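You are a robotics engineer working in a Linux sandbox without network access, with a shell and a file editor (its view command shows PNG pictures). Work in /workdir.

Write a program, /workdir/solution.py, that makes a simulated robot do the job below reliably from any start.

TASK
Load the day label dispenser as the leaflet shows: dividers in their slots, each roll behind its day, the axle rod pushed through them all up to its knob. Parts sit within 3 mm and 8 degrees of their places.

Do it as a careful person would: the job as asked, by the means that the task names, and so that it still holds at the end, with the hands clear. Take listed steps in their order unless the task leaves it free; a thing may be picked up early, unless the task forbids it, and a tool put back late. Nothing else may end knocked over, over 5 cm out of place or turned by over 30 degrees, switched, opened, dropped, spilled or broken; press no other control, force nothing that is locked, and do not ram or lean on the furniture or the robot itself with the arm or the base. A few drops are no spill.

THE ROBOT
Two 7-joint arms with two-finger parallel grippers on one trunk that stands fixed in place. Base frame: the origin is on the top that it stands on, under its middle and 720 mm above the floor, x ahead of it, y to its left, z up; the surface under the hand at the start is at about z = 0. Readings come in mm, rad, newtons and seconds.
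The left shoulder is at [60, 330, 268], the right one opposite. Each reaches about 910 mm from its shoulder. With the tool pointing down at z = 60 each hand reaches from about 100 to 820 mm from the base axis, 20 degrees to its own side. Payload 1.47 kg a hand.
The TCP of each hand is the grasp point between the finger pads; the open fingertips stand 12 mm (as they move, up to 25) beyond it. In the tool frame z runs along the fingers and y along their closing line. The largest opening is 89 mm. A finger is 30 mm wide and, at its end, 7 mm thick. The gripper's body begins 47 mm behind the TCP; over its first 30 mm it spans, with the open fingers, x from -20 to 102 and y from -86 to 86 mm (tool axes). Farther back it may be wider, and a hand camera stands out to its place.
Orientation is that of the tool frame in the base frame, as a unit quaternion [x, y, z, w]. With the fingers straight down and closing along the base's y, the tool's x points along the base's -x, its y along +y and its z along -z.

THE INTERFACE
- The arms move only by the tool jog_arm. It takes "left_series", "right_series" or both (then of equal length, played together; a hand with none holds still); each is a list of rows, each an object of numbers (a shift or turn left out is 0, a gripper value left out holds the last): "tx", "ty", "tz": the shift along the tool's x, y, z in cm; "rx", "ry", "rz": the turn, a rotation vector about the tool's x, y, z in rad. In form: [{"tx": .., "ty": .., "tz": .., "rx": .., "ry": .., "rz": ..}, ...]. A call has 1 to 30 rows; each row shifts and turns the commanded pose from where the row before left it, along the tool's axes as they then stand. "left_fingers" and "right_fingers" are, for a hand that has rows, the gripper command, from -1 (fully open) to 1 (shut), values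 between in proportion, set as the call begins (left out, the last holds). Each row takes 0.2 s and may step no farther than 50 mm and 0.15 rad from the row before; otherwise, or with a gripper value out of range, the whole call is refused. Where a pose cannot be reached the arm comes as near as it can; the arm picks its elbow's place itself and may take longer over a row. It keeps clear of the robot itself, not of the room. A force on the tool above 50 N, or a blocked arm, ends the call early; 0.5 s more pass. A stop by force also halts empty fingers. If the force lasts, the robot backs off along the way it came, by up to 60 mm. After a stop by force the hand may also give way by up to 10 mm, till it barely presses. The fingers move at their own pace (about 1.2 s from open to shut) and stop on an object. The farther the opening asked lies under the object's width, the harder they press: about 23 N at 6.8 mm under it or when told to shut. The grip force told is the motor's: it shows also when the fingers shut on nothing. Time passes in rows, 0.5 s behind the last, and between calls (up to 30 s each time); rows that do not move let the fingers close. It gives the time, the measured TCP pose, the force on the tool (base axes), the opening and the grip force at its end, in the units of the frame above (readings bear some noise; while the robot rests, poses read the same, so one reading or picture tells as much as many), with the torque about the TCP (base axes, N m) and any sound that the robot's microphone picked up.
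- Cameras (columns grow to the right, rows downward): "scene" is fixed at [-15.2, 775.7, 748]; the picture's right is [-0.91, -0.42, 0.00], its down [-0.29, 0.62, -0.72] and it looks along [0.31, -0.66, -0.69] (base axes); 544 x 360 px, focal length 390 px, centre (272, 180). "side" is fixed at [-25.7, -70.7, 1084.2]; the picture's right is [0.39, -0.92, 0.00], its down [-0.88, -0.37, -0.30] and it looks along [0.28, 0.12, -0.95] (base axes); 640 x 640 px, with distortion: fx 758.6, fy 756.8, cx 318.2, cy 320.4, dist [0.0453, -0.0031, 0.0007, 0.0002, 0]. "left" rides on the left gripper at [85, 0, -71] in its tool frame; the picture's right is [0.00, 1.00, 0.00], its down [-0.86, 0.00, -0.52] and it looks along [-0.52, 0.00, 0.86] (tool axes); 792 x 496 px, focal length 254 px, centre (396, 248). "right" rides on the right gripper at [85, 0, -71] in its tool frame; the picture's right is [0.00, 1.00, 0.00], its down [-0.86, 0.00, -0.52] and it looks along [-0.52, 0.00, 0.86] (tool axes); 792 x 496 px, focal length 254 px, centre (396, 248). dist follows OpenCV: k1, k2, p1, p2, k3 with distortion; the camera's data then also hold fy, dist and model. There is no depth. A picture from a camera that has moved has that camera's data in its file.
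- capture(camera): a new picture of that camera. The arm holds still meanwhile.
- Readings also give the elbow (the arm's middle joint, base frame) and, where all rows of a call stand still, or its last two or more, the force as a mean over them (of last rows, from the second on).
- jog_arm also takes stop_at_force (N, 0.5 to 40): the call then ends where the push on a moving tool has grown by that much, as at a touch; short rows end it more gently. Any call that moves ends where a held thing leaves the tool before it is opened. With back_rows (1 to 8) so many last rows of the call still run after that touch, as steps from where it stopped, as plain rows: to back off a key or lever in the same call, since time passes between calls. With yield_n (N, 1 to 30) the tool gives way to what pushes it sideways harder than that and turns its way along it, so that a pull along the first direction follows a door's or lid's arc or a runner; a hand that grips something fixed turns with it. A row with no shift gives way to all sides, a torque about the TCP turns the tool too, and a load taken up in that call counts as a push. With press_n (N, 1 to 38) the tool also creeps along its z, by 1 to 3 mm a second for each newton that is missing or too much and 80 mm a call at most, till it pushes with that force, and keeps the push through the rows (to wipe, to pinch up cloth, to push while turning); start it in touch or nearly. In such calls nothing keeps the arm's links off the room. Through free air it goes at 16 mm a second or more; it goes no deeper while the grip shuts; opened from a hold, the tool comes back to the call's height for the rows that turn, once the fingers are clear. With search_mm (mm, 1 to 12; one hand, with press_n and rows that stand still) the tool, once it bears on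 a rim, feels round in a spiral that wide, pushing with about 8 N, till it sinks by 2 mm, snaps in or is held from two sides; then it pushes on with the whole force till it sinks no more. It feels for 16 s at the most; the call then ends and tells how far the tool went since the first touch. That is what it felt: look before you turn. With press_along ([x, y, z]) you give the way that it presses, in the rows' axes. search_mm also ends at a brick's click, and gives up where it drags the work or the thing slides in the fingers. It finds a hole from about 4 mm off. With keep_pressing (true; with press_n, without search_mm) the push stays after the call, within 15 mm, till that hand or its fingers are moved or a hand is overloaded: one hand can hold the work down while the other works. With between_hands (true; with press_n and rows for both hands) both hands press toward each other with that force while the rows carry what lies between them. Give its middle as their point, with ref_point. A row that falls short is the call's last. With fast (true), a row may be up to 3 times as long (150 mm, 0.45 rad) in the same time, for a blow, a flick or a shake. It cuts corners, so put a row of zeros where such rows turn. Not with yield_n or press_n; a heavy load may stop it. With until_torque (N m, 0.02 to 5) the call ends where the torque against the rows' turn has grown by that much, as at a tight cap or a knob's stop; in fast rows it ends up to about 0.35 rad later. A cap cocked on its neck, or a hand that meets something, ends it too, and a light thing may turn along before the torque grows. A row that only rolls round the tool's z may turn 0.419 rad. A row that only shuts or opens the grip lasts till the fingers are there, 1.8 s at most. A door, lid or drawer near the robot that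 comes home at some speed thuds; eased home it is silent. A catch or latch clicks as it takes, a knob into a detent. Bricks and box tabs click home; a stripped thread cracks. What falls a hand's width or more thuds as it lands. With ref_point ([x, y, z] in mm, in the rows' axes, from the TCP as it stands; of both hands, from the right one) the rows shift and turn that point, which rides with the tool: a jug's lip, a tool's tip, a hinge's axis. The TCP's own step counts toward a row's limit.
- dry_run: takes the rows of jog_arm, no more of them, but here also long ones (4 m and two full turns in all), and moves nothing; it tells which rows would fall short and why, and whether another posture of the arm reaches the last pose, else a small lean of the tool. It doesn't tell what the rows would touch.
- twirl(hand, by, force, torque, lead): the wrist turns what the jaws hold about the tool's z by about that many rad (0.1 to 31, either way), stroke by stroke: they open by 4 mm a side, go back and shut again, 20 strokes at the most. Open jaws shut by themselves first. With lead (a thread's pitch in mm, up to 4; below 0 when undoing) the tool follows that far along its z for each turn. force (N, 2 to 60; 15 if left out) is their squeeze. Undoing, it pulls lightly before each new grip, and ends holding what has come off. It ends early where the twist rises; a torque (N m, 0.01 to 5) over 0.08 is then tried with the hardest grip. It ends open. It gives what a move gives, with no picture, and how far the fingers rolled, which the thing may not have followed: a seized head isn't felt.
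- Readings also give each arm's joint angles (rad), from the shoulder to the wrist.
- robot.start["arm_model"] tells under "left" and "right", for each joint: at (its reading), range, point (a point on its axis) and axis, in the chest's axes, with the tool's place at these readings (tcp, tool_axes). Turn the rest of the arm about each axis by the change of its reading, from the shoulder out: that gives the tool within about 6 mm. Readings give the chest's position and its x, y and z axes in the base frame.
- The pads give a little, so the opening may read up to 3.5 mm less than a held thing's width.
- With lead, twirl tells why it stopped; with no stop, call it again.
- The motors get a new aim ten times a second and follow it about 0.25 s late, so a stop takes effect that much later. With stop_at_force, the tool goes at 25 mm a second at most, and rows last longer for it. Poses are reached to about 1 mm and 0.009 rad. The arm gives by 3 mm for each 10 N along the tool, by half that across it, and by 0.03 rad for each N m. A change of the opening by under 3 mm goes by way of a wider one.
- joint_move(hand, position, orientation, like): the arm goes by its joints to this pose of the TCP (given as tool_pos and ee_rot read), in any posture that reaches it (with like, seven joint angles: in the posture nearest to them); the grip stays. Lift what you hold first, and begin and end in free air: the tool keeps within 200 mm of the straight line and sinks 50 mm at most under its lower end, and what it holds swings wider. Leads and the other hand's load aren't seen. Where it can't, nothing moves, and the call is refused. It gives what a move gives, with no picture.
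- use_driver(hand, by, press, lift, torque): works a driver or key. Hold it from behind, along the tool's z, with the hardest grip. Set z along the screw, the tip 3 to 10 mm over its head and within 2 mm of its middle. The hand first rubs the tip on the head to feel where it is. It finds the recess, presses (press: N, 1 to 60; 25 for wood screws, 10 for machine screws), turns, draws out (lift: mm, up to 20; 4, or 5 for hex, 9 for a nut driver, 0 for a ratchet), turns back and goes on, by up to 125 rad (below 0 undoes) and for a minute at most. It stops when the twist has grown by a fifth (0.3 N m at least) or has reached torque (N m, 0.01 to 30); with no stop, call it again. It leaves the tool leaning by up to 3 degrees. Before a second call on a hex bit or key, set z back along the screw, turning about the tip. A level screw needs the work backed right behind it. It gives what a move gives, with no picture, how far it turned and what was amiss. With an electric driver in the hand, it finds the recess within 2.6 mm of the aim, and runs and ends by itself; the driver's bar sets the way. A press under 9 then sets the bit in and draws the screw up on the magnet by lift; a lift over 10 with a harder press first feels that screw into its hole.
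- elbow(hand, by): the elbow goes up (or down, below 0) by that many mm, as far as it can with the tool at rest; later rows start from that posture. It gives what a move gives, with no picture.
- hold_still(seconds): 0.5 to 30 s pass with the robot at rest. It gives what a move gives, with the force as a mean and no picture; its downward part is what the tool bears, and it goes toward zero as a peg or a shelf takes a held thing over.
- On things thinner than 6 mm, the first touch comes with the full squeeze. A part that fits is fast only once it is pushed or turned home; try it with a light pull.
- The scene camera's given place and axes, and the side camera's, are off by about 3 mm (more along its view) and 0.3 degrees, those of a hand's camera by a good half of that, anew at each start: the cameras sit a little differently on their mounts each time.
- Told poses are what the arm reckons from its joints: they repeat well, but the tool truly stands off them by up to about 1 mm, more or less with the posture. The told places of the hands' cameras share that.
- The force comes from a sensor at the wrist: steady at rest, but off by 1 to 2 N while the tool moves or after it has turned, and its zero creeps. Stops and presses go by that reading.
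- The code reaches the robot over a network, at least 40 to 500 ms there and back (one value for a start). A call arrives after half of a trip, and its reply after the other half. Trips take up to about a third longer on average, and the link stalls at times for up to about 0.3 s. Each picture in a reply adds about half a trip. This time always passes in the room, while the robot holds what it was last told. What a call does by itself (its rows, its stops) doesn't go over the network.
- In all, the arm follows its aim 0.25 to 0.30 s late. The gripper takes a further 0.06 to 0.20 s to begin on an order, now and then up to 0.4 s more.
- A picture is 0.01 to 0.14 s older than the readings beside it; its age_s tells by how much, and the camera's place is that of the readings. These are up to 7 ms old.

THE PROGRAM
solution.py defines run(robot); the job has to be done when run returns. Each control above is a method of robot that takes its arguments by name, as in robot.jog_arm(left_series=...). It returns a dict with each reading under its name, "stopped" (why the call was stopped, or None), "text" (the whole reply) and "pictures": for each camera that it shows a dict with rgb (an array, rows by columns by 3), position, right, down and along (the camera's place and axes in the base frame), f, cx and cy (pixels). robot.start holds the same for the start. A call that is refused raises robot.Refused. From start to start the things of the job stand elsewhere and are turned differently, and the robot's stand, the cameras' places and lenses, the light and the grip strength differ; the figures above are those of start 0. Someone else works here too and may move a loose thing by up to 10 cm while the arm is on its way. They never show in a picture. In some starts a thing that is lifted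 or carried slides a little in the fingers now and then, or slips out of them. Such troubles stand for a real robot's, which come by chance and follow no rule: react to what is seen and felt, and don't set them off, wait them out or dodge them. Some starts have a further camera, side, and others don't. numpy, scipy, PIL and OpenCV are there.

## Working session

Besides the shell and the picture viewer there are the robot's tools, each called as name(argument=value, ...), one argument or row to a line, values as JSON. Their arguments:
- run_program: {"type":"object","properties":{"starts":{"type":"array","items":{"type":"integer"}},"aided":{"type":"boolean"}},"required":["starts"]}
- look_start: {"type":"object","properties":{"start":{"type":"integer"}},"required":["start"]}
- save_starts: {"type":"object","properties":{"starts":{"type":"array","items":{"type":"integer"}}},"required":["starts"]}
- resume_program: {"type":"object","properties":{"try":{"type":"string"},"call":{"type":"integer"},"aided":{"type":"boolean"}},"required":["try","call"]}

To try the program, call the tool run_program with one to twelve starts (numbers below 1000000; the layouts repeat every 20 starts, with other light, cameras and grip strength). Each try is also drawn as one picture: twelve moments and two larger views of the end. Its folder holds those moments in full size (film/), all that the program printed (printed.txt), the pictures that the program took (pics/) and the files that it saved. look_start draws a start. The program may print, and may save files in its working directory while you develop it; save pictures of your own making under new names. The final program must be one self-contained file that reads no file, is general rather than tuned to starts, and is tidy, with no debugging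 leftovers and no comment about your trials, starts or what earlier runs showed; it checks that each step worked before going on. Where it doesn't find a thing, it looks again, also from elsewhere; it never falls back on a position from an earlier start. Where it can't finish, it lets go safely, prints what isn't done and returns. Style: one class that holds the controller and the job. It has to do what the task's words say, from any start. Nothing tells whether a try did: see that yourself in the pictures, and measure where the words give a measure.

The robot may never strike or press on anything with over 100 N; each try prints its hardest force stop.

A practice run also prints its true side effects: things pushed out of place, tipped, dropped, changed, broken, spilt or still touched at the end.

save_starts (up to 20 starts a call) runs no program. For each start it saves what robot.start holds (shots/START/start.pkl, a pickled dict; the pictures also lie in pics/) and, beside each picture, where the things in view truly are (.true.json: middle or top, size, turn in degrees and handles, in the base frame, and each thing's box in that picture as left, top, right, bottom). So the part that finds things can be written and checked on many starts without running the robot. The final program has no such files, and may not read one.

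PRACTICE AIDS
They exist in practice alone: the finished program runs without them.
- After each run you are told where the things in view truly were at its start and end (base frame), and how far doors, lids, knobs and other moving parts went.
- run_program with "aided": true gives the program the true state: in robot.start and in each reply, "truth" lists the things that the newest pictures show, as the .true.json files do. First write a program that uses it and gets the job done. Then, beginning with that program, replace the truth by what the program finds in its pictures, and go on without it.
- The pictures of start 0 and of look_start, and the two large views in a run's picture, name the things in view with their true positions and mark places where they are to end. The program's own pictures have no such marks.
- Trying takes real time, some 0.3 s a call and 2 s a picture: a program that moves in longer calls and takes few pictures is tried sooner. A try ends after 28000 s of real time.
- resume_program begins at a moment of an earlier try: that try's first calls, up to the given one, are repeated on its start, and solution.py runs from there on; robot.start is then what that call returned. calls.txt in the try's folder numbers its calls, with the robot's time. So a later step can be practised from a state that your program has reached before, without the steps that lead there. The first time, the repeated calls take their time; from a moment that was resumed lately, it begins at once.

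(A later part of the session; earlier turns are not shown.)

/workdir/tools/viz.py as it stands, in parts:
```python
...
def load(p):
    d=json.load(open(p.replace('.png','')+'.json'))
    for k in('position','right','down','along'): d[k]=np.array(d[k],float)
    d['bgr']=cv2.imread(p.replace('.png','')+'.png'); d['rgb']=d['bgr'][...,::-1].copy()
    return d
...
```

```bash
cd /workdir; stat -c '%y %n' runs/008_start0/pics/000_left.png runs/008_start0/log.json runs/008_start23/pics/000_left.png runs/008_start23/log.json | cut -c12-19,36-; ls -l --time-style=full-iso runs/008_start0/pics | sed -n '12p;$p'; cat > tools/lg.py <<'E'
import json,sys,numpy as np
from scipy.spatial.transform import Rotation as Rot
L=json.load(open(sys.argv[1]+'/log.json')); a,b=int(sys.argv[2]),int(sys.argv[3]); h=sys.argv[4]; names=sys.argv[5:]
for r in L[a-1:b]:
    R=Rot.from_quat(r[h+'_ee_rot']).as_matrix()
    T=[t for t in r['truth'] if any(n in t[0] for n in names)]
    T=sorted(T,key=lambda t:np.linalg.norm(np.subtract(t[1],r[h+'_tool_pos'])))[:1]
    print(r['n'],r['tag'],r['name'][:5],r['t'],r[h+'_tool_pos'],round(np.degrees(np.arctan2(R[1,0],R[0,0])),1),'F',r[h+'_wrist_force'],r[h+'_torque'],r[h+'_grip_width'],(r['stopped'] or '')[:70],r['extra'] if set(r['extra'])-{'taken'} else '',[(t[1],t[2],t[3]) for t in T])
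E
python3 tools/lg.py runs/008_start0 13 25 right dispenser | sed 's/\.0,/,/g'; python3 tools/lg.py runs/008_start23 15 24 right dispenser | sed 's/\.0,/,/g';  python3 tools/lg.py runs/008_start23 33 38 right divider | sed 's/\.0,/,/g'
```

```text
00:00:00 runs/008_start0/pics/000_left.png
22:32:44 runs/008_start0/log.json
00:00:00 runs/008_start23/pics/000_left.png
22:19:46 runs/008_start23/log.json
-rw-r--r-- 1 agent agent    195 1970-01-01 00:00:00.000000000 +0000 007_left.json
-rw-r--r-- 1 agent agent 537040 1970-01-01 00:00:00.000000000 +0000 326_right.png
13 slide joint 24.2 [237, 157.7, 150.3] -16.1 F [0.6, 0.3, 0.4] [0.05, 0.11, -0.02] 88.8   [([240, 161, 40.0], 164, 0)]
14 over dispenser captu 24.2 [237, 157.7, 150.3] -16.1 F [0.6, 0.3, 0.4] [0.05, 0.11, -0.02] 88.8   [([240, 161, 40.0], 164, 0)]
15 over dispenser jog_a 26.0 [236.9, 157.8, 70.0] -15.9 F [0.5, 0.1, 0.6] [0.07, 0.08, -0.02] 88.8   [([240, 161, 40.0], 164, 0)]
16 over dispenser jog_a 28.0 [236.4, 157.7, 41.0] -15.9 F [-0.1, 0.1, 0.0] [-0.02, -0.01, 0.0] 88.8   [([240, 161, 40.0], 164, 0)]
17 over dispenser jog_a 30.1 [236.3, 156.9, 40.8] -15.7 F [0.7, 1.6, -0.1] [-0.52, 0.06, 0.18] 73.9   [([240, 161, 40.0], 164, 0)]
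18 over dispenser jog_a 31.1 [236.1, 156.1, 40.7] -15.7 F [-0.1, 1.1, -9.4] [0.26, 0.06, 0.01] 73.9   [([240, 160, 40.0], 164, 0)]
19 over dispenser jog_a 33.1 [247.9, 109.1, 41.2] -15.6 F [-0.5, 3.7, -12.9] [-0.13, -0.01, 0.01] 73.9   [([252, 113, 40.0], 164, 0)]
20 over dispenser jog_a 38.8 [250, 108.5, 44.4] 88.5 F [-1.8, -2.1, 1.3] [0, -0.04, -1.14] 84.4   [([246, 113, 40.0], -106, 0)]
21 over dispenser jog_a 39.8 [250, 108.5, 44.5] 88.7 F [-2, -4, 6.4] [-0.21, 0.38, -0.75] 84.0   [([246, 112, 40.0], -106, 0)]
22 over dispenser jog_a 41.4 [250.1, 109, 44.8] 88.8 F [-0.1, 0.1, 0.0] [-0.04, -0.02, 0.01] 88.8   [([246, 112, 40.0], -106, 0)]
23 over dispenser jog_a 43.1 [249.9, 109.2, 155.8] 90.2 F [0.1, 0, 0.3] [-0.01, 0, -0.01] 88.8   [([246, 112, 40.0], -106, 0)]
24 slid captu 43.1 [249.9, 109.2, 155.8] 90.2 F [0.1, 0, 0.3] [-0.01, 0, -0.01] 88.8   [([246, 112, 40.0], -106, 0)]
25 div0 joint 45.8 [270.2, -200.5, 200.0] 0.1 F [0.2, -0.2, 0.0] [0.03, 0.02, 0.02] 88.8   [([246, 112, 40.0], -106, 0)]
15 over dispenser jog_a 19.7 [279.2, 145.2, 70.2] 58.0 F [4, 4, 2.6] [-0.6, 0.46, 0.08] 88.9   [([282, 141, 40.0], 58, 0)]
16 over dispenser jog_a 21.4 [279.4, 144.6, 40.7] 58.0 F [0.3, 0.1, 0.5] [-0.04, 0.03, 0.02] 88.9   [([282, 141, 40.0], 58, 0)]
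17 over dispenser jog_a 23.5 [279, 145.1, 41.0] 57.8 F [-4.5, -0.1, 2.6] [-0.38, -0.1, 0.35] 74.1   [([282, 141, 40.0], 58, 0)]
18 over dispenser jog_a 24.3 [279.1, 144.7, 41.0] 57.8 F [-0.5, 2.9, -3.1] [0.08, 0.34, 0.18] 74.1   [([283, 141, 40.0], 58, 0)]
19 over dispenser jog_a 25.4 [253.3, 147, 41.2] 57.5 F [3.9, 1.2, -10.4] [0.19, 0.05, -0.05] 74.1   [([257, 143, 40.0], 57, 0)]
20 over dispenser jog_a 32.0 [250.1, 150.1, 44.9] -70.8 F [-1.9, -0.5, 0.5] [0.1, 0.07, 1.1] 83.2   [([245, 149, 40.0], -57, 0)]
21 over dispenser jog_a 33.4 [249.8, 150.1, 44.9] -88.4 F [-0.8, -2.5, 0.7] [-0.13, -0.68, 0.95] 84.0   [([245, 150, 40.0], -74, 0)]
22 over dispenser jog_a 34.2 [249.9, 150.1, 45.0] -88.5 F [-2.2, -5.7, 7.1] [0.12, 0.16, 1.09] 83.7   [([245, 150, 40.0], -74, 0)]
23 over dispenser jog_a 35.6 [250, 150.3, 45.4] -88.5 F [-0.7, -0.4, -0.4] [0.07, -0.07, -0.01] 88.9   [([245, 150, 40.0], -74, 0)]
24 over dispenser jog_a 37.0 [250, 149.2, 154.7] -90.0 F [-0.7, -0.8, -0.7] [0.1, -0.08, -0.01] 88.9   [([245, 150, 40.0], -74, 0)]
33 div0 hover jog_a 47.0 [226.7, -60.2, 99.0] 1.1 F [1.2, -0.2, 0.4] [0.04, 0.12, -0.01] 3.1   [([214, -60, 68.0], -89, 0)]
34 div0 lifted captu 47.0 [226.7, -60.2, 99.0] 1.1 F [1.2, -0.2, 0.4] [0.04, 0.12, -0.01] 3.1   [([214, -60, 68.0], -89, 0)]
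35 div0 lifted jog_a 49.8 [243.4, 219.8, 172.4] 16.1 F [-5, -34.7, -13.4] [4.28, -0.01, -1.14] 2.9   [([231, 220, 141.0], -76, 6)]
36 div0 over captu 49.8 [243.4, 219.8, 172.4] 16.1 F [-5, -34.7, -13.4] [4.28, -0.01, -1.14] 2.9   [([232, 220, 141.0], -76, 6)]
37 div0 over jog_a 50.7 [244.3, 221.1, 168.9] 16.1 F [-5.2, -34.7, -9.1] [4.49, -0.27, -1.11] 2.9   [([233, 222, 137.0], -76, 7)]
38 div0 over jog_a 53.7 [244.3, 221.1, 168.1] 16.2 F [-6.5, -34.7, -8.8] [4.52, -0.48, -1.13] 2.9   [([233, 222, 136.0], -76, 7)]
```

View /workdir/runs/008_start23/film.png

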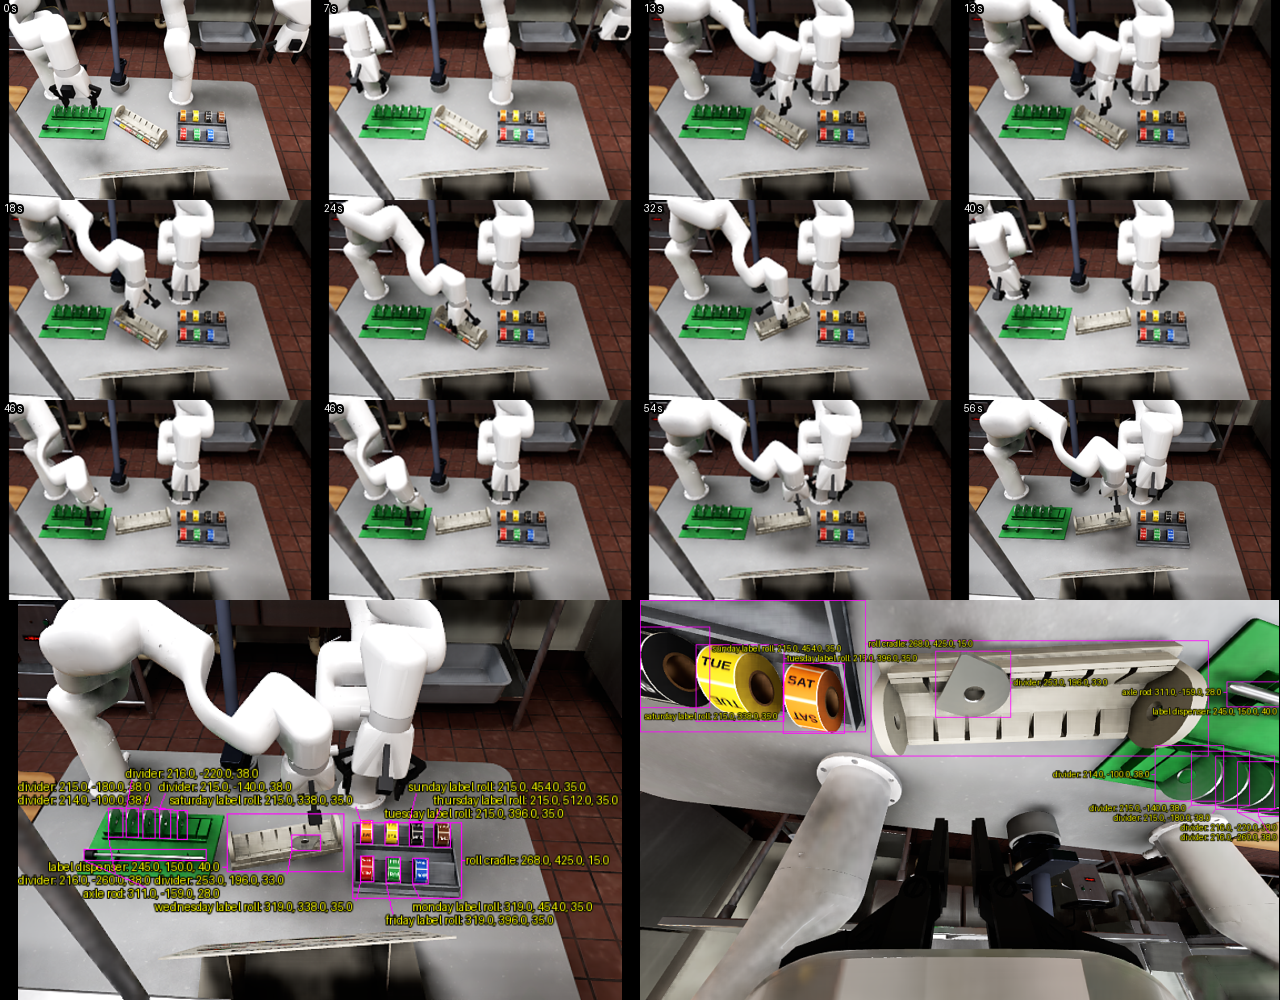

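```bash
cd /workdir; ls; ls src tmp tools runs; cat src/base.py; cat tmp/b1.py
```

```text
pics
runs
shots
solution.py
src
start0
tmp
tools
runs:
002_start1
003_start1
004_start1
005_start1
006_start1
007_start1
008_start0
008_start23

src:
base.py

tmp:
a.png
b1.py
ex3.py
ex4.py
m.png
md.py

tools:
ex2lib.py
exlib.py
kin.py
lay.py
lg.py
meas.py
mont.py
viz.py
import numpy as np, cv2
from scipy.spatial.transform import Rotation
UP = np.array([0., 0., 1.])
def unit(deg): return np.array([np.cos(np.radians(deg)), np.sin(np.radians(deg)), 0.])
def turn(axis, rad): return Rotation.from_rotvec(np.asarray(axis, float) * rad).as_matrix()
def attitude(heading, lean=0.):
    x = unit(heading)
    return np.column_stack([x, np.cross(-UP, x), -UP]) @ turn([0, 1, 0], -np.radians(lean))
def tip_length(w): return 12.3 + np.sqrt(55 ** 2 - (35.5 - (88.8 - w) / 2) ** 2) - 42.0
def wrap(d): return (d + 180) % 360 - 180
def place(pose, p): return np.array([pose[0], pose[1], 0.]) + np.asarray(p, float) @ turn(UP, np.radians(pose[2])).T
class Base:
    def __init__(self, robot):
        self.robot = robot; self.state = dict(robot.start); self.model = robot.start['arm_model']
        self.aim = {h: self.pose(h) for h in ('left', 'right')}
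    def call(self, name, **a):
        r = getattr(self.robot, name)(**a); self.state.update(r); return r
    def pose(self, h):
        return np.array(self.state[h + '_tool_pos'], float), Rotation.from_quat(self.state[h + '_ee_rot']).as_matrix()
    def chain(self, h, q):
        m = self.model[h]; R, t = np.eye(3), np.array(self.state['chest position'], float); P, A = [], []
        for p, a, d in zip(np.array(m['point']), np.array(m['axis']), q - np.array(m['at'])):
            P.append(R @ p + t); A.append(R @ a); r = turn(a, d); t = t + R @ (p - r @ p); R = R @ r
        return R @ m['tcp'] + t, R @ np.array(m['tool_axes']).T, np.array(P), np.array(A)
    def posture(self, h, p, R):
        m = self.model[h]; lim = np.array(m['range']); sh = m['point'][0]
        q = np.array([np.arctan2(p[1] - sh[1], p[0] - sh[0]) * m['axis'][0][2], 0, 0, 2.2, 0, .9, 0])
        _, R0, _, A = self.chain(h, q); x = R0.T @ R[:, 0]; q[6] = np.arctan2(x[1], x[0]) * np.sign(A[6] @ R0[:, 2])
        W = np.array([1, 1, .02, 1, 1, 1, 1])
        for _ in range(40):
            p0, R0, P, A = self.chain(h, q); e = np.r_[(p - p0) / 300, Rotation.from_matrix(R @ R0.T).as_rotvec()]
            if abs(e).max() < 1e-3: return q
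            J = np.vstack([np.cross(A, p0 - P).T / 300, A.T]) * W
            d = W * (J.T @ np.linalg.solve(J @ J.T + 1e-4 * np.eye(6), e))
            q = np.clip(q + d * min(1, .4 / abs(d).max()), lim[:, 0] + .06, lim[:, 1] - .06)
        return None
    def swing(self, h, p, R):
        p = np.array(p, float); q = self.posture(h, p, R)
        self.call('joint_move', hand=h, position=p.tolist(), orientation=Rotation.from_matrix(R).as_quat().tolist(), like=q.tolist())
        self.aim[h] = (p, R)
    def glide(self, h, *stops, step=35., spin=.12, opening=None, **kw):
        p, R = self.aim[h]; rows, path = [], [(p, R)]
        for s in stops:
            p1, R1 = s if isinstance(s, tuple) else (s, R); p1 = np.array(p1, float)
            rv = Rotation.from_matrix(R.T @ R1).as_rotvec()
            n = int(max(1, np.ceil(np.linalg.norm(p1 - p) / step), np.ceil(np.linalg.norm(rv) / spin))); d = (p1 - p) / n
            for _ in range(n):
                rows.append(dict(zip(('tx', 'ty', 'tz', 'rx', 'ry', 'rz'), np.r_[R.T @ d / 10, rv / n].tolist())))
                p, R = p + d, R @ turn(rv / n, 1); path.append((p, R))
        if opening is not None: kw[h + '_fingers'] = float(1 - opening / 44.4)
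        for i in range(0, len(rows), 30):
            r = self.call('jog_arm', **{h + '_series': rows[i:i + 30]}, **kw)
            if r['stopped']:
                now = self.pose(h)[0]; best = None
                for (a, Ra), (b, _) in zip(path, path[1:]):
                    t = np.clip((now - a) @ (b - a) / max((b - a) @ (b - a), 1e-9), 0, 1); c = a + t * (b - a)
                    if best is None or np.linalg.norm(c - now) < np.linalg.norm(best[0] - now): best = (c, Ra)
                self.aim[h] = best
                return r['stopped']
        self.aim[h] = (p, R)
    def grip(self, h, opening):
        self.call('jog_arm', **{h + '_series': [{}], h + '_fingers': float(1 - min(opening, 88.8) / 44.4)})
        return self.state[h + '_grip_width']
import json
DAYS=['mon','tue','wed','thu','fri','sat','sun']
class Job(Base):
    def __init__(s,robot):
        s.T={}; s.log=[]; s.tag='start'; Base.__init__(s,robot); s.upd(robot.start)
    def upd(s,r):
        tr=r.get('truth')
        if not tr: return
        divs=[t for t in tr if t['name']=='divider']
        for t in tr:
            if t['name']!='divider': s.T[t['name']]=t
        s.divs=divs
    def call(s,name,**a):
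        r=Base.call(s,name,**a); s.upd(r)
        rec=dict(n=len(s.log)+1,tag=s.tag,name=name,t=s.state['t'],stopped=r.get('stopped'),extra={k:v for k,v in r.items() if not any(w in k for w in('left','right','chest','truth','pictures','text','stopped')) and k!='t'},
          truth=[(t['name'],t['centre'],t['yaw'],t['tilt']) for t in r.get('truth',[])],**{k:s.state[k] for k in s.state if k.startswith(('left_','right_'))})
        s.log.append(rec); return r
    def cap(s,h,tag):
        s.tag=tag; s.call('capture',camera=h)
    def disp(s):
        t=s.T['label dispenser']; p=place((*t['centre'][:2],t['yaw']),[2,4.3,0]); return np.array([p[0],p[1],t['yaw']])
    def go(s):
        for h,sg in(('right',-1),('left',1)):
            p,R=s.aim[h]; s.glide(h,[min(p[0],330),sg*max(sg*p[1],200),350])
        s.swing('right',[270,-200,230],attitude(0,-15)); s.cap('right','survey'); D0=list(s.divs)
        s.swing('left',[280,330,230],attitude(0,-5)); s.cap('left','survey')
        d=s.disp()
        for hd in(-60,0,60):
            s.swing('right',[d[0],d[1],170],attitude(hd,-15)); s.cap('right','cal')
        sat=np.array(s.T['saturday label roll']['centre']); d0=max((t['centre'] for t in D0),key=lambda c:c[1])
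        goal=np.array([250,(sat[1]-28+d0[1]+50)/2,-90.])
        dy=wrap(goal[2]-d[2])
        hd=min((d[2],d[2]+180),key=lambda a:abs(wrap(a+dy/2-60))); hd=wrap(hd+dy/2-60)+60-dy/2
        s.tag='slide'; c=place(d,[0,0,0]); s.swing('right',c+UP*150,attitude(hd)); s.cap('right','over dispenser'); d=s.disp(); c=place(d,[0,0,0]); hd=hd+((d[2]-hd+90)%180-90); dy=wrap(goal[2]-d[2])
        s.glide('right',(c+UP*70,attitude(hd))); s.glide('right',c+UP*41,step=8,stop_at_force=8); s.grip('right',0); s.glide('right',c+UP*45)
        g=place(goal,[0,0,45]); s.glide('right',g,step=10); s.glide('right',(g,attitude(hd+dy/2)),(g,attitude(hd+dy)),spin=.08); s.glide('right',g-UP*4); s.grip('right',88.8); s.glide('right',g+UP*110); s.cap('right','slid')
        for i in range(6):
            s.tag=f'div{i}'
            if i==0: s.swing('right',[270,-200,200],attitude(0,0)); s.cap('right','rack'); rack=sorted(s.divs,key=lambda t:-t['centre'][1])
            t=rack[i]; R=attitude(t['yaw']+90,20); g=np.array([*t['centre'][:2],35.])-R[:,2]*36.5
            s.swing('right',g+UP*65+[0,35,0],R); s.cap('right',f'div{i} hover')
            t=min(s.divs,key=lambda u:np.linalg.norm(np.subtract(u['centre'],t['centre']))); R=attitude(t['yaw']+90,20); g=np.array([*t['centre'][:2],35.])-R[:,2]*36.5
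            s.glide('right',(g+UP*60,R),opening=20); s.glide('right',g); s.grip('right',0)
            s.glide('right',g+UP*30,step=15); s.cap('right',f'div{i} lifted'); d=s.disp(); R=attitude(d[2]+90,20); e=place(d,[(i-2.5)*33.8,0,47])-R[:,2]*36.5
            s.glide('right',g+UP*92,(e+UP*80,R),e+UP*40); s.cap('right',f'div{i} over'); d=s.disp(); R=attitude(d[2]+90,20); e=place(d,[(i-2.5)*33.8,0,47])-R[:,2]*36.5
            s.glide('right',(e+UP*22,R)); s.glide('right',e-UP*2,step=2,stop_at_force=6)
            print('div',i,'seat',np.round(s.pose('right')[0]-e,1),s.state['right_grip_width'],s.state['right_wrist_force'],end=' ')
            s.grip('right',14); s.glide('right',e+UP*65); s.cap('right',f'div{i} done'); print([t['tilt'] for t in s.divs])
        s.swing('right',[300,-270,200],attitude(0,0)); s.cap('right','rod view')
        d=s.disp()
        for hd in(60,0,-60):
            s.swing('left',[d[0],d[1],170],attitude(hd,-15)); s.cap('left','cal')
        for k,n in enumerate(DAYS):
            s.tag=f'roll{k}'; name=[m for m in s.T if m.startswith(n)][0]
            d=s.disp(); R=attitude(d[2]+90,0); e=place(d,[(k-3)*33.8,0,0])
            s.swing('left',e+UP*135,R); s.grip('left',0); s.glide('left',e+UP*96,step=4,stop_at_force=4); s.grip('left',17); s.glide('left',e+UP*150); s.cap('left',f'roll{k} spread'); print('spread',[t['tilt'] for t in s.divs],end=' ')
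            def plan():
                t=s.T[name]; c=np.array(t['centre'],float); hd=(t['yaw']+90)%180-90
                hd=-hd if False else s.hd
                for lean in(0,5,10,15,20,25):
                    R=attitude(hd,lean); g=c-R[:,2]*41
                    if s.posture('left',g,R) is not None: return g,R
                return g,R
            if k==0:
                a,b=(np.array(s.T[m+' label roll']['centre']) for m in('saturday','thursday')); s.hd=np.degrees(np.arctan2(*(b-a)[1::-1]))-90
            g,R=plan(); s.swing('left',g+UP*75,R); s.cap('left',f'roll{k} hover'); g,R=plan()
            s.glide('left',(g+UP*50,R),opening=42); s.glide('left',g); s.grip('left',0); s.glide('left',g+UP*45,step=20); s.cap('left',f'roll{k} lifted')
            R=attitude(d[2]+90,0); e=place(d,[(k-3)*33.8,0,105.5])
            s.glide('left',g+UP*90,(e+UP*60,R)); s.cap('left',f'roll{k} over'); d=s.disp(); R=attitude(d[2]+90,0); e=place(d,[(k-3)*33.8,0,105.5])
            s.glide('left',(e+UP*48,R)); s.glide('left',e,step=4,stop_at_force=4); print('roll',k,'seat',np.round(s.pose('left')[0]-e,1),s.state['left_grip_width'])
            s.grip('left',32); s.glide('left',e+UP*50); s.cap('left',f'roll{k} done')
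        s.swing('left',[300,400,200],attitude(0,0)); s.tag='rod'
        t=s.T['axle rod']; hd=wrap(t['yaw']-90); R=attitude(hd); g=np.array([*t['centre'][:2],40.])-unit(hd)*15
        s.swing('right',g+UP*90,R); s.cap('right','rod hover'); t=s.T['axle rod']; hd=wrap(t['yaw']-90); R=attitude(hd); g=np.array([*t['centre'][:2],40.])-unit(hd)*15
        s.glide('right',(g+UP*40,R),opening=30); s.glide('right',g); s.grip('right',0); s.cap('right','rod gripped'); s.glide('right',g+UP*30,step=10); s.cap('right','rod lifted')
        d=s.disp(); R=attitude(d[2]+180); at=lambda x:place(d,[x,0,59])
        s.glide('right',(at(126.4+152+15)+UP*10,R),at(126.4+152+5),step=20); s.cap('right','rod before')
        s.glide('right',at(126.4+152-15),step=2,stop_at_force=5); s.cap('right','rod entered'); print('rod',s.glide('right',at(126.4+22),step=5,stop_at_force=6),s.state['right_wrist_force']); s.cap('right','rod half')
        s.grip('right',40); s.glide('right',at(126.4+22)+UP*50); s.glide('right',at(126.4+122+10)+UP*50); s.cap('right','knob'); s.glide('right',at(126.4+122+10)-UP*0); s.grip('right',0)
        print('knob',s.state['right_grip_width'],s.glide('right',at(126.4+15),step=4,stop_at_force=6),np.round(s.pose('right')[0]-at(126.4),1)); s.grip('right',45); s.glide('right',at(126.4+30)+UP*100); s.cap('right','end')
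        s.swing('right',[d[0],d[1],190],attitude(0,-20)); s.cap('right','final')
def run(robot):
    j=Job(robot)
    try: j.go()
    finally: json.dump(j.log,open('log.json','w'))
```

```bash
cd /workdir; cat tools/viz.py; cat tools/meas.py; cat tmp/md.py; cat tools/lg.py tools/mont.py
```

```text
import cv2,json,numpy as np
def load(p):
    d=json.load(open(p.replace('.png','')+'.json'))
    for k in('position','right','down','along'): d[k]=np.array(d[k],float)
    d['bgr']=cv2.imread(p.replace('.png','')+'.png'); d['rgb']=d['bgr'][...,::-1].copy()
    return d
def proj(c,P):
    d=np.asarray(P,float)-c['position']
    z=d@c['along']
    return np.stack([c['cx']+c['f']*(d@c['right'])/z-0.5,c['cy']+c['f']*(d@c['down'])/z-0.5],-1)
def ray(c,uv):
    uv=np.asarray(uv,float)
    return c['along']+((uv[...,0:1]+0.5-c['cx'])/c['f'])*c['right']+((uv[...,1:2]+0.5-c['cy'])/c['f'])*c['down']
def frame(x,y,yaw):
    a=np.radians(yaw); T=np.eye(4); T[:2,:2]=[[np.cos(a),-np.sin(a)],[np.sin(a),np.cos(a)]]; T[:2,3]=x,y
    return T
def local(c,T):
    d=dict(c); R=T[:3,:3]
    d['position']=R.T@(c['position']-T[:3,3])
    for k in('right','down','along'): d[k]=R.T@c[k]
    return d
def rect(c,axis,val,ur,vr,s=6,grid=10,o=None):
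    u=np.arange(ur[0],ur[1],1/s); v=np.arange(vr[1],vr[0],-1/s)
    U,V=np.meshgrid(u,v); W=np.full_like(U,val)
    P={'z':(U,V,W),'x':(W,U,V),'y':(U,W,V)}[axis]
    uv=proj(c,np.stack(P,-1)).astype(np.float32)
    im=cv2.remap(c['bgr'],uv[...,0],uv[...,1],cv2.INTER_CUBIC)
    ov=im.copy()
    for g in np.arange(np.ceil(ur[0]/grid)*grid,ur[1],grid):
        x=int(round((g-ur[0])*s)); cv2.line(ov,(x,0),(x,im.shape[0]),(255,255,0),1); cv2.putText(im,str(int(g)),(x+2,12),0,0.38,(0,0,255),1); cv2.putText(ov,str(int(g)),(x+2,12),0,0.38,(0,0,255),1)
    for g in np.arange(np.ceil(vr[0]/grid)*grid,vr[1],grid):
        y=int(round((vr[1]-g)*s)); cv2.line(ov,(0,y),(im.shape[1],y),(255,255,0),1); cv2.putText(im,str(int(g)),(2,y-2),0,0.38,(0,0,255),1); cv2.putText(ov,str(int(g)),(2,y-2),0,0.38,(0,0,255),1)
    return cv2.addWeighted(im,0.65,ov,0.35,0)
def tri(obs):
    A=np.zeros((3,3));b=np.zeros(3)
    for c,uv in obs:
        d=ray(c,uv); d/=np.linalg.norm(d); M=np.eye(3)-np.outer(d,d); A+=M; b+=M@c['position']
    P=np.linalg.solve(A,b)
    return P,[np.round(proj(c,P)-uv,1) for c,uv in obs]
def stack(rows):
    W=max(sum(i.shape[1] for i in r) for r in rows); out=[]
    for r in rows:
        H=max(i.shape[0] for i in r); M=np.zeros((H,W,3),np.uint8); x=0
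        for i in r: M[:i.shape[0],x:x+i.shape[1]]=i; x+=i.shape[1]
        out.append(M)
    return np.vstack(out)
import sys; sys.path.insert(0,'/workdir/tools')
from viz import *
from scipy.optimize import least_squares
from scipy.spatial.transform import Rotation as Rot
from scipy.spatial import ConvexHull
from scipy.ndimage import map_coordinates
def hull(pts):
    return np.unique(np.round(ConvexHull(np.array(pts,float)).equations,5),axis=0)
def prism(profile,x0,x1): return hull([(x,y,z) for x in(x0,x1) for y,z in profile])
def box(x0,x1,y0,y1,z0,z1): return prism([(y0,z0),(y1,z0),(y1,z1),(y0,z1)],x0,x1)
def hidden(eye,P,solids,shrink=0.35):
    D=P-eye; out=np.zeros(len(P),bool)
    for S in solids:
        a=S[:,:3]@eye+S[:,3]+shrink; b=D@S[:,:3].T
        with np.errstate(divide='ignore',invalid='ignore'): t=-a/b
        lo=np.where(b<0,t,0).max(1); hi=np.where(b>0,t,1).min(1)
        out|=np.maximum(lo,0)<np.minimum(hi,1)
    return out
def seg(a,b,n,m=0.12):
    a=np.array(a,float);b=np.array(b,float); t=np.linspace(m,1-m,n)[:,None]
    return np.hstack([a+t*(b-a),np.tile((b-a)/np.linalg.norm(b-a),(n,1))])
def arc(x,y,z,r,a0,a1,n):
    a=np.radians(np.linspace(a0,a1,n))
    return np.stack([x+0*a,y+r*np.cos(a),z+r*np.sin(a),0*a,-np.sin(a),np.cos(a)],1)
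def corr(v,e):
    d=dict(v); A=np.stack([v['right'],v['down'],v['along']],1)
    d['position']=v['position']+A@e[:3]; A=A@Rot.from_rotvec(np.array(e[3:6])/100).as_matrix()
    d['right'],d['down'],d['along']=A.T
    if len(e)>6: d['f']=v['f']*(1+e[6]/100)
    return d
def search(img,uv,n,half):
    s=np.arange(-half-1,half+1.01,0.5); t=np.stack([-n[:,1],n[:,0]],1)
    acc=0
    for k in(-1,0,1):
        q=(uv[:,None]+s[None,:,None]*n[:,None]+k*t[:,None]).astype(np.float32)
        acc=acc+cv2.remap(img,q[...,0],q[...,1],cv2.INTER_LINEAR)/3
    g=np.linalg.norm(acc[:,2:]-acc[:,:-2],axis=2); s=s[1:-1]
    pk=(g[:,1:-1]>=g[:,:-2])&(g[:,1:-1]>g[:,2:])
    i=np.argmax(g[:,1:-1]*pk*np.exp(-0.5*(s[1:-1]/half*1.2)**2),1)+1; r=np.arange(len(uv))
    a,b,c=g[r,i-1],g[r,i],g[r,i+1]
    return s[i]+0.25*(a-c)/np.minimum(a-2*b+c,-1e-6), b*pk[r,i-1]
def handmask(v):
    m=(v['bgr'].max(2)<45).astype(np.uint8); m[:285]=0; m[450:]=1
    m=cv2.morphologyEx(m,cv2.MORPH_OPEN,np.ones((9,9)))
    return cv2.dilate(m,np.ones((13,13)))
def fit(model,solids,par,views,fixed=(),halves=(6,4,3,2,1.5,1.5),e0=None,fix_e=False,draw=None):
    names=[k for k in par if k not in fixed]; p0=np.array([par[k] for k in names],float)
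    e0=np.zeros(7) if e0 is None else np.array(e0,float)
    x=np.r_[p0,e0,np.zeros(3*len(views))]
    def un(x):
        p=dict(par); p.update(zip(names,x[:len(names)])); e=x[len(names):len(names)+7]; o=x[len(names)+7:].reshape(-1,3)
        T=frame(p['X'],p['Y'],p['yaw']); vs=[]
        for v,oo in zip(views,o):
            c=corr(v,e); c['position']=c['position']+oo; vs.append(local(c,T))
        return p,e,o,vs
    for v in views: v['img']=cv2.GaussianBlur(v['bgr'].astype(np.float32),(0,0),0.6); v['hm']=handmask(v)
    for half in halves:
        p,e,o,vs=un(x); S=solids(p); C=[]
        for v in vs:
            M=model(p,v['position']); uv=proj(v,M[:,:3]); t=proj(v,M[:,:3]+0.1*M[:,3:])-uv; L=np.linalg.norm(t,axis=1); t/=L[:,None]+1e-9; n=np.stack([-t[:,1],t[:,0]],1)
            ok=(uv[:,0]>8)&(uv[:,0]<784)&(uv[:,1]>8)&(uv[:,1]<488)&((M[:,:3]-v['position'])@v['along']>10)&~hidden(v['position'],M[:,:3],S)
            I=np.flatnonzero(ok); I=I[v['hm'][uv[I,1].astype(int),uv[I,0].astype(int)]==0]
            d,g=search(v['img'],uv[I],n[I],half); k=g>12
            C.append((I[k],uv[I[k]]+d[k,None]*n[I[k]],n[I[k]]))
        def res(x):
            p,e,o,vs=un(x); r=[]
            for v,(I,q,n) in zip(vs,C):
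                rr=((proj(v,model(p,v['position'])[I,:3])-q)*n).sum(1); r.append(np.sign(rr)*np.sqrt(0.16*np.log1p(rr**2/0.16))*2 if half<3.5 else np.sign(rr)*np.sqrt(np.log1p(rr**2))*2)
            return np.r_[np.concatenate(r),(x[:len(names)]-p0)/3,(e-e0)/np.array([2,2,2,.3,.3,.3,.5])*(300 if fix_e else 3),o.ravel()/0.4*4]
        x=least_squares(res,x,max_nfev=6).x
    p,e,o,vs=un(x)
    print({k:round(float(v),2) for k,v in p.items()}); print('cam',np.round(e,2),'view offs rms',np.round(o.std(0),2),'max',np.round(abs(o).max(),2))
    rr=[((proj(v,model(p,v['position'])[I,:3])-q)*n).sum(1) for v,(I,q,n) in zip(vs,C)]
    print('n, mad',[(len(r),round(float(np.median(abs(r))),2)) for r in rr])
    return p,e,vs
def overlay(v,M,S=None,crop=None,s=2):
    uv=proj(v,M[:,:3]); ok=((M[:,:3]-v['position'])@v['along']>10)
    if S is not None: ok&=~hidden(v['position'],M[:,:3],S)
    im=cv2.resize(v['bgr'],None,fx=s,fy=s,interpolation=cv2.INTER_CUBIC)
    for u in uv[ok]:
        if abs(u).max()<3000: cv2.circle(im,(int(((u[0]+.5)*s-.5)*16),int(((u[1]+.5)*s-.5)*16)),16,(255,0,255),-1,cv2.LINE_AA,4)
    if crop: im=im[int(crop[1]*s):int(crop[3]*s),int(crop[0]*s):int(crop[2]*s)]
    return im
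import sys; sys.path.insert(0,'/workdir/tools')
from meas import *
par=dict(X=224.0,Y=77.5,yaw=-102,xi=116.2,tw=8.5,R=32,za=47,zf=20,yb=12,yt=29,zt=36.5,ys=33,yw=36,st=2.8,sb=1.8,p=33.6,zl=21.5,l0=-46.5,l1=-36.5,lw=15,rc=8,zb=15,bx0=-130,bx1=127,by0=-49,by1=41,yf=-33)
def model(p,eye):
    g=type('o',(),p); E=[]
    for s in(-1,1):
        for x in(g.xi,g.xi+g.tw): E.append(arc(s*x,0,g.za,g.R,0,180,30))
        E.append(arc(s*g.xi,0,g.za,g.rc,0,345,16))
        for k in range(7):
            xc=(k-3)*g.p
            E.append(seg((xc-10,s*g.yb,g.zf),(xc+10,s*g.yb,g.zf),2)); E.append(seg((xc-10,s*g.yt,g.zt),(xc+10,s*g.yt,g.zt),2)); E.append(seg((xc-10,s*g.yw,g.zt),(xc+10,s*g.yw,g.zt),2))
        for k in range(6):
            xc=(k-2.5)*g.p
            for u in(-1,1):
                E.append(seg((xc+u*g.sb,s*g.yb,g.zf),(xc+u*g.st,s*g.yt,g.zt),6,0.2)); E.append(seg((xc+u*g.st,s*g.yt,g.zt),(xc+u*g.st,s*g.ys,g.zt),1,0.5))
            E.append(seg((xc-1,s*g.ys,g.zt),(xc+1,s*g.ys,g.zt),1,0.5))
    E.append(arc(g.xi+g.tw,0,g.za,g.rc,0,345,16))
    for k in range(7):
        xc=(k-3)*g.p
        for u in(-1,1): E.append(seg((xc+u*g.lw,g.l0,g.zl),(xc+u*g.lw,g.l1,g.zl),4,0.2))
        for y in(g.l0,g.l1): E.append(seg((xc-g.lw,y,g.zl),(xc+g.lw,y,g.zl),5))
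    for z in(0,g.zb):
        for x in(g.bx0,g.bx1): E.append(seg((x,g.by0,z),(x,g.by1,z),12))
        E.append(seg((g.bx0,g.by1,z),(g.bx1,g.by1,z),20))
    E.append(seg((g.bx0,g.by0,g.zl),(g.bx1,g.by0,g.zl),20))
    return np.vstack(E)
def solids(p):
    g=type('o',(),p); S=[box(g.bx0,g.bx1,g.by0,g.by1,0,g.zb),box(-g.xi,g.xi,g.by0,-g.ys,0,g.zl),box(-g.xi,g.xi,-g.ys,g.ys,0,g.zf)]
    D=[(g.R*np.cos(a),g.za+g.R*np.sin(a)) for a in np.linspace(0,np.pi,17)]+[(-g.R,0),(g.R,0)]
    for s in(-1,1):
        S.append(prism(D,s*g.xi,s*(g.xi+g.tw))); S.append(box(-g.xi,g.xi,s*g.ys,s*g.yw,0,g.zt))
        for k in range(7):
            xc=(k-3)*g.p
            S.append(hull([(xc+u*(g.p/2-w),s*y,z) for u in(-1,1) for y,z,w in((g.yb,g.zf,g.sb),(g.ys,g.zf,g.sb),(g.ys,g.zt,g.st),(g.yt,g.zt,g.st))]))
    return S
if __name__=='__main__':
    A=[load(f'runs/004_start1/pics/{n}_right') for n in('005','007','009','011','014','016','018','021')]
    B=[load(f'runs/005_start1/pics/{n}_right') for n in('006','008','010','025','028','030','033','035','038')]
    C=[load(f'runs/005_start1/pics/{n}_right') for n in('013','015','017','019','022')]
    p,e,vs=fit(model,solids,par,A[:5],halves=(8,6,4,3),e0=[0,1,2,0,0,0,0])
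    p,e,vs=fit(model,solids,p,A+B,e0=e,halves=(6,4,3,2))
    p,e,vs=fit(model,solids,p,A+B+C,e0=e,halves=(4,3,2,1.5))
    ov=lambda i,c,s:overlay(vs[i],model(p,0),solids(p),c,s)
    cv2.imwrite('tmp/a.png',stack([[ov(2,(80,110,720,310),2.5)],[ov(6,(310,220,480,400),3),ov(13,(250,0,560,270),2),ov(20,(560,20,792,300),2)]]))
import json,sys,numpy as np
from scipy.spatial.transform import Rotation as Rot
L=json.load(open(sys.argv[1]+'/log.json')); a,b=int(sys.argv[2]),int(sys.argv[3]); h=sys.argv[4]; names=sys.argv[5:]
for r in L[a-1:b]:
    R=Rot.from_quat(r[h+'_ee_rot']).as_matrix()
    T=[t for t in r['truth'] if any(n in t[0] for n in names)]
    T=sorted(T,key=lambda t:np.linalg.norm(np.subtract(t[1],r[h+'_tool_pos'])))[:1]
    print(r['n'],r['tag'],r['name'][:5],r['t'],r[h+'_tool_pos'],round(np.degrees(np.arctan2(R[1,0],R[0,0])),1),'F',r[h+'_wrist_force'],r[h+'_torque'],r[h+'_grip_width'],(r['stopped'] or '')[:70],r['extra'] if set(r['extra'])-{'taken'} else '',[(t[1],t[2],t[3]) for t in T])
import sys,cv2,numpy as np
def mont(files,cols,w,out,labels=None):
    ims=[]
    for i,f in enumerate(files):
        im=cv2.imread(f) if isinstance(f,str) else f
        h=int(im.shape[0]*w/im.shape[1])
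        im=cv2.resize(im,(w,h),interpolation=cv2.INTER_AREA if w<im.shape[1] else cv2.INTER_CUBIC)
        lab=labels[i] if labels else (f.split('/')[-1] if isinstance(f,str) else str(i))
        cv2.putText(im,lab,(3,14),0,0.5,(0,0,0),3);cv2.putText(im,lab,(3,14),0,0.5,(0,255,255),1)
        ims.append(im)
    H=max(i.shape[0] for i in ims)
    rows=(len(ims)+cols-1)//cols
    M=np.zeros((rows*H,cols*w,3),np.uint8)
    for i,im in enumerate(ims):
        M[i//cols*H:i//cols*H+im.shape[0],i%cols*w:i%cols*w+w]=im
    cv2.imwrite(out,M)
if __name__=='__main__':
    mont(sys.argv[4:],int(sys.argv[2]),int(sys.argv[3]),sys.argv[1])
```

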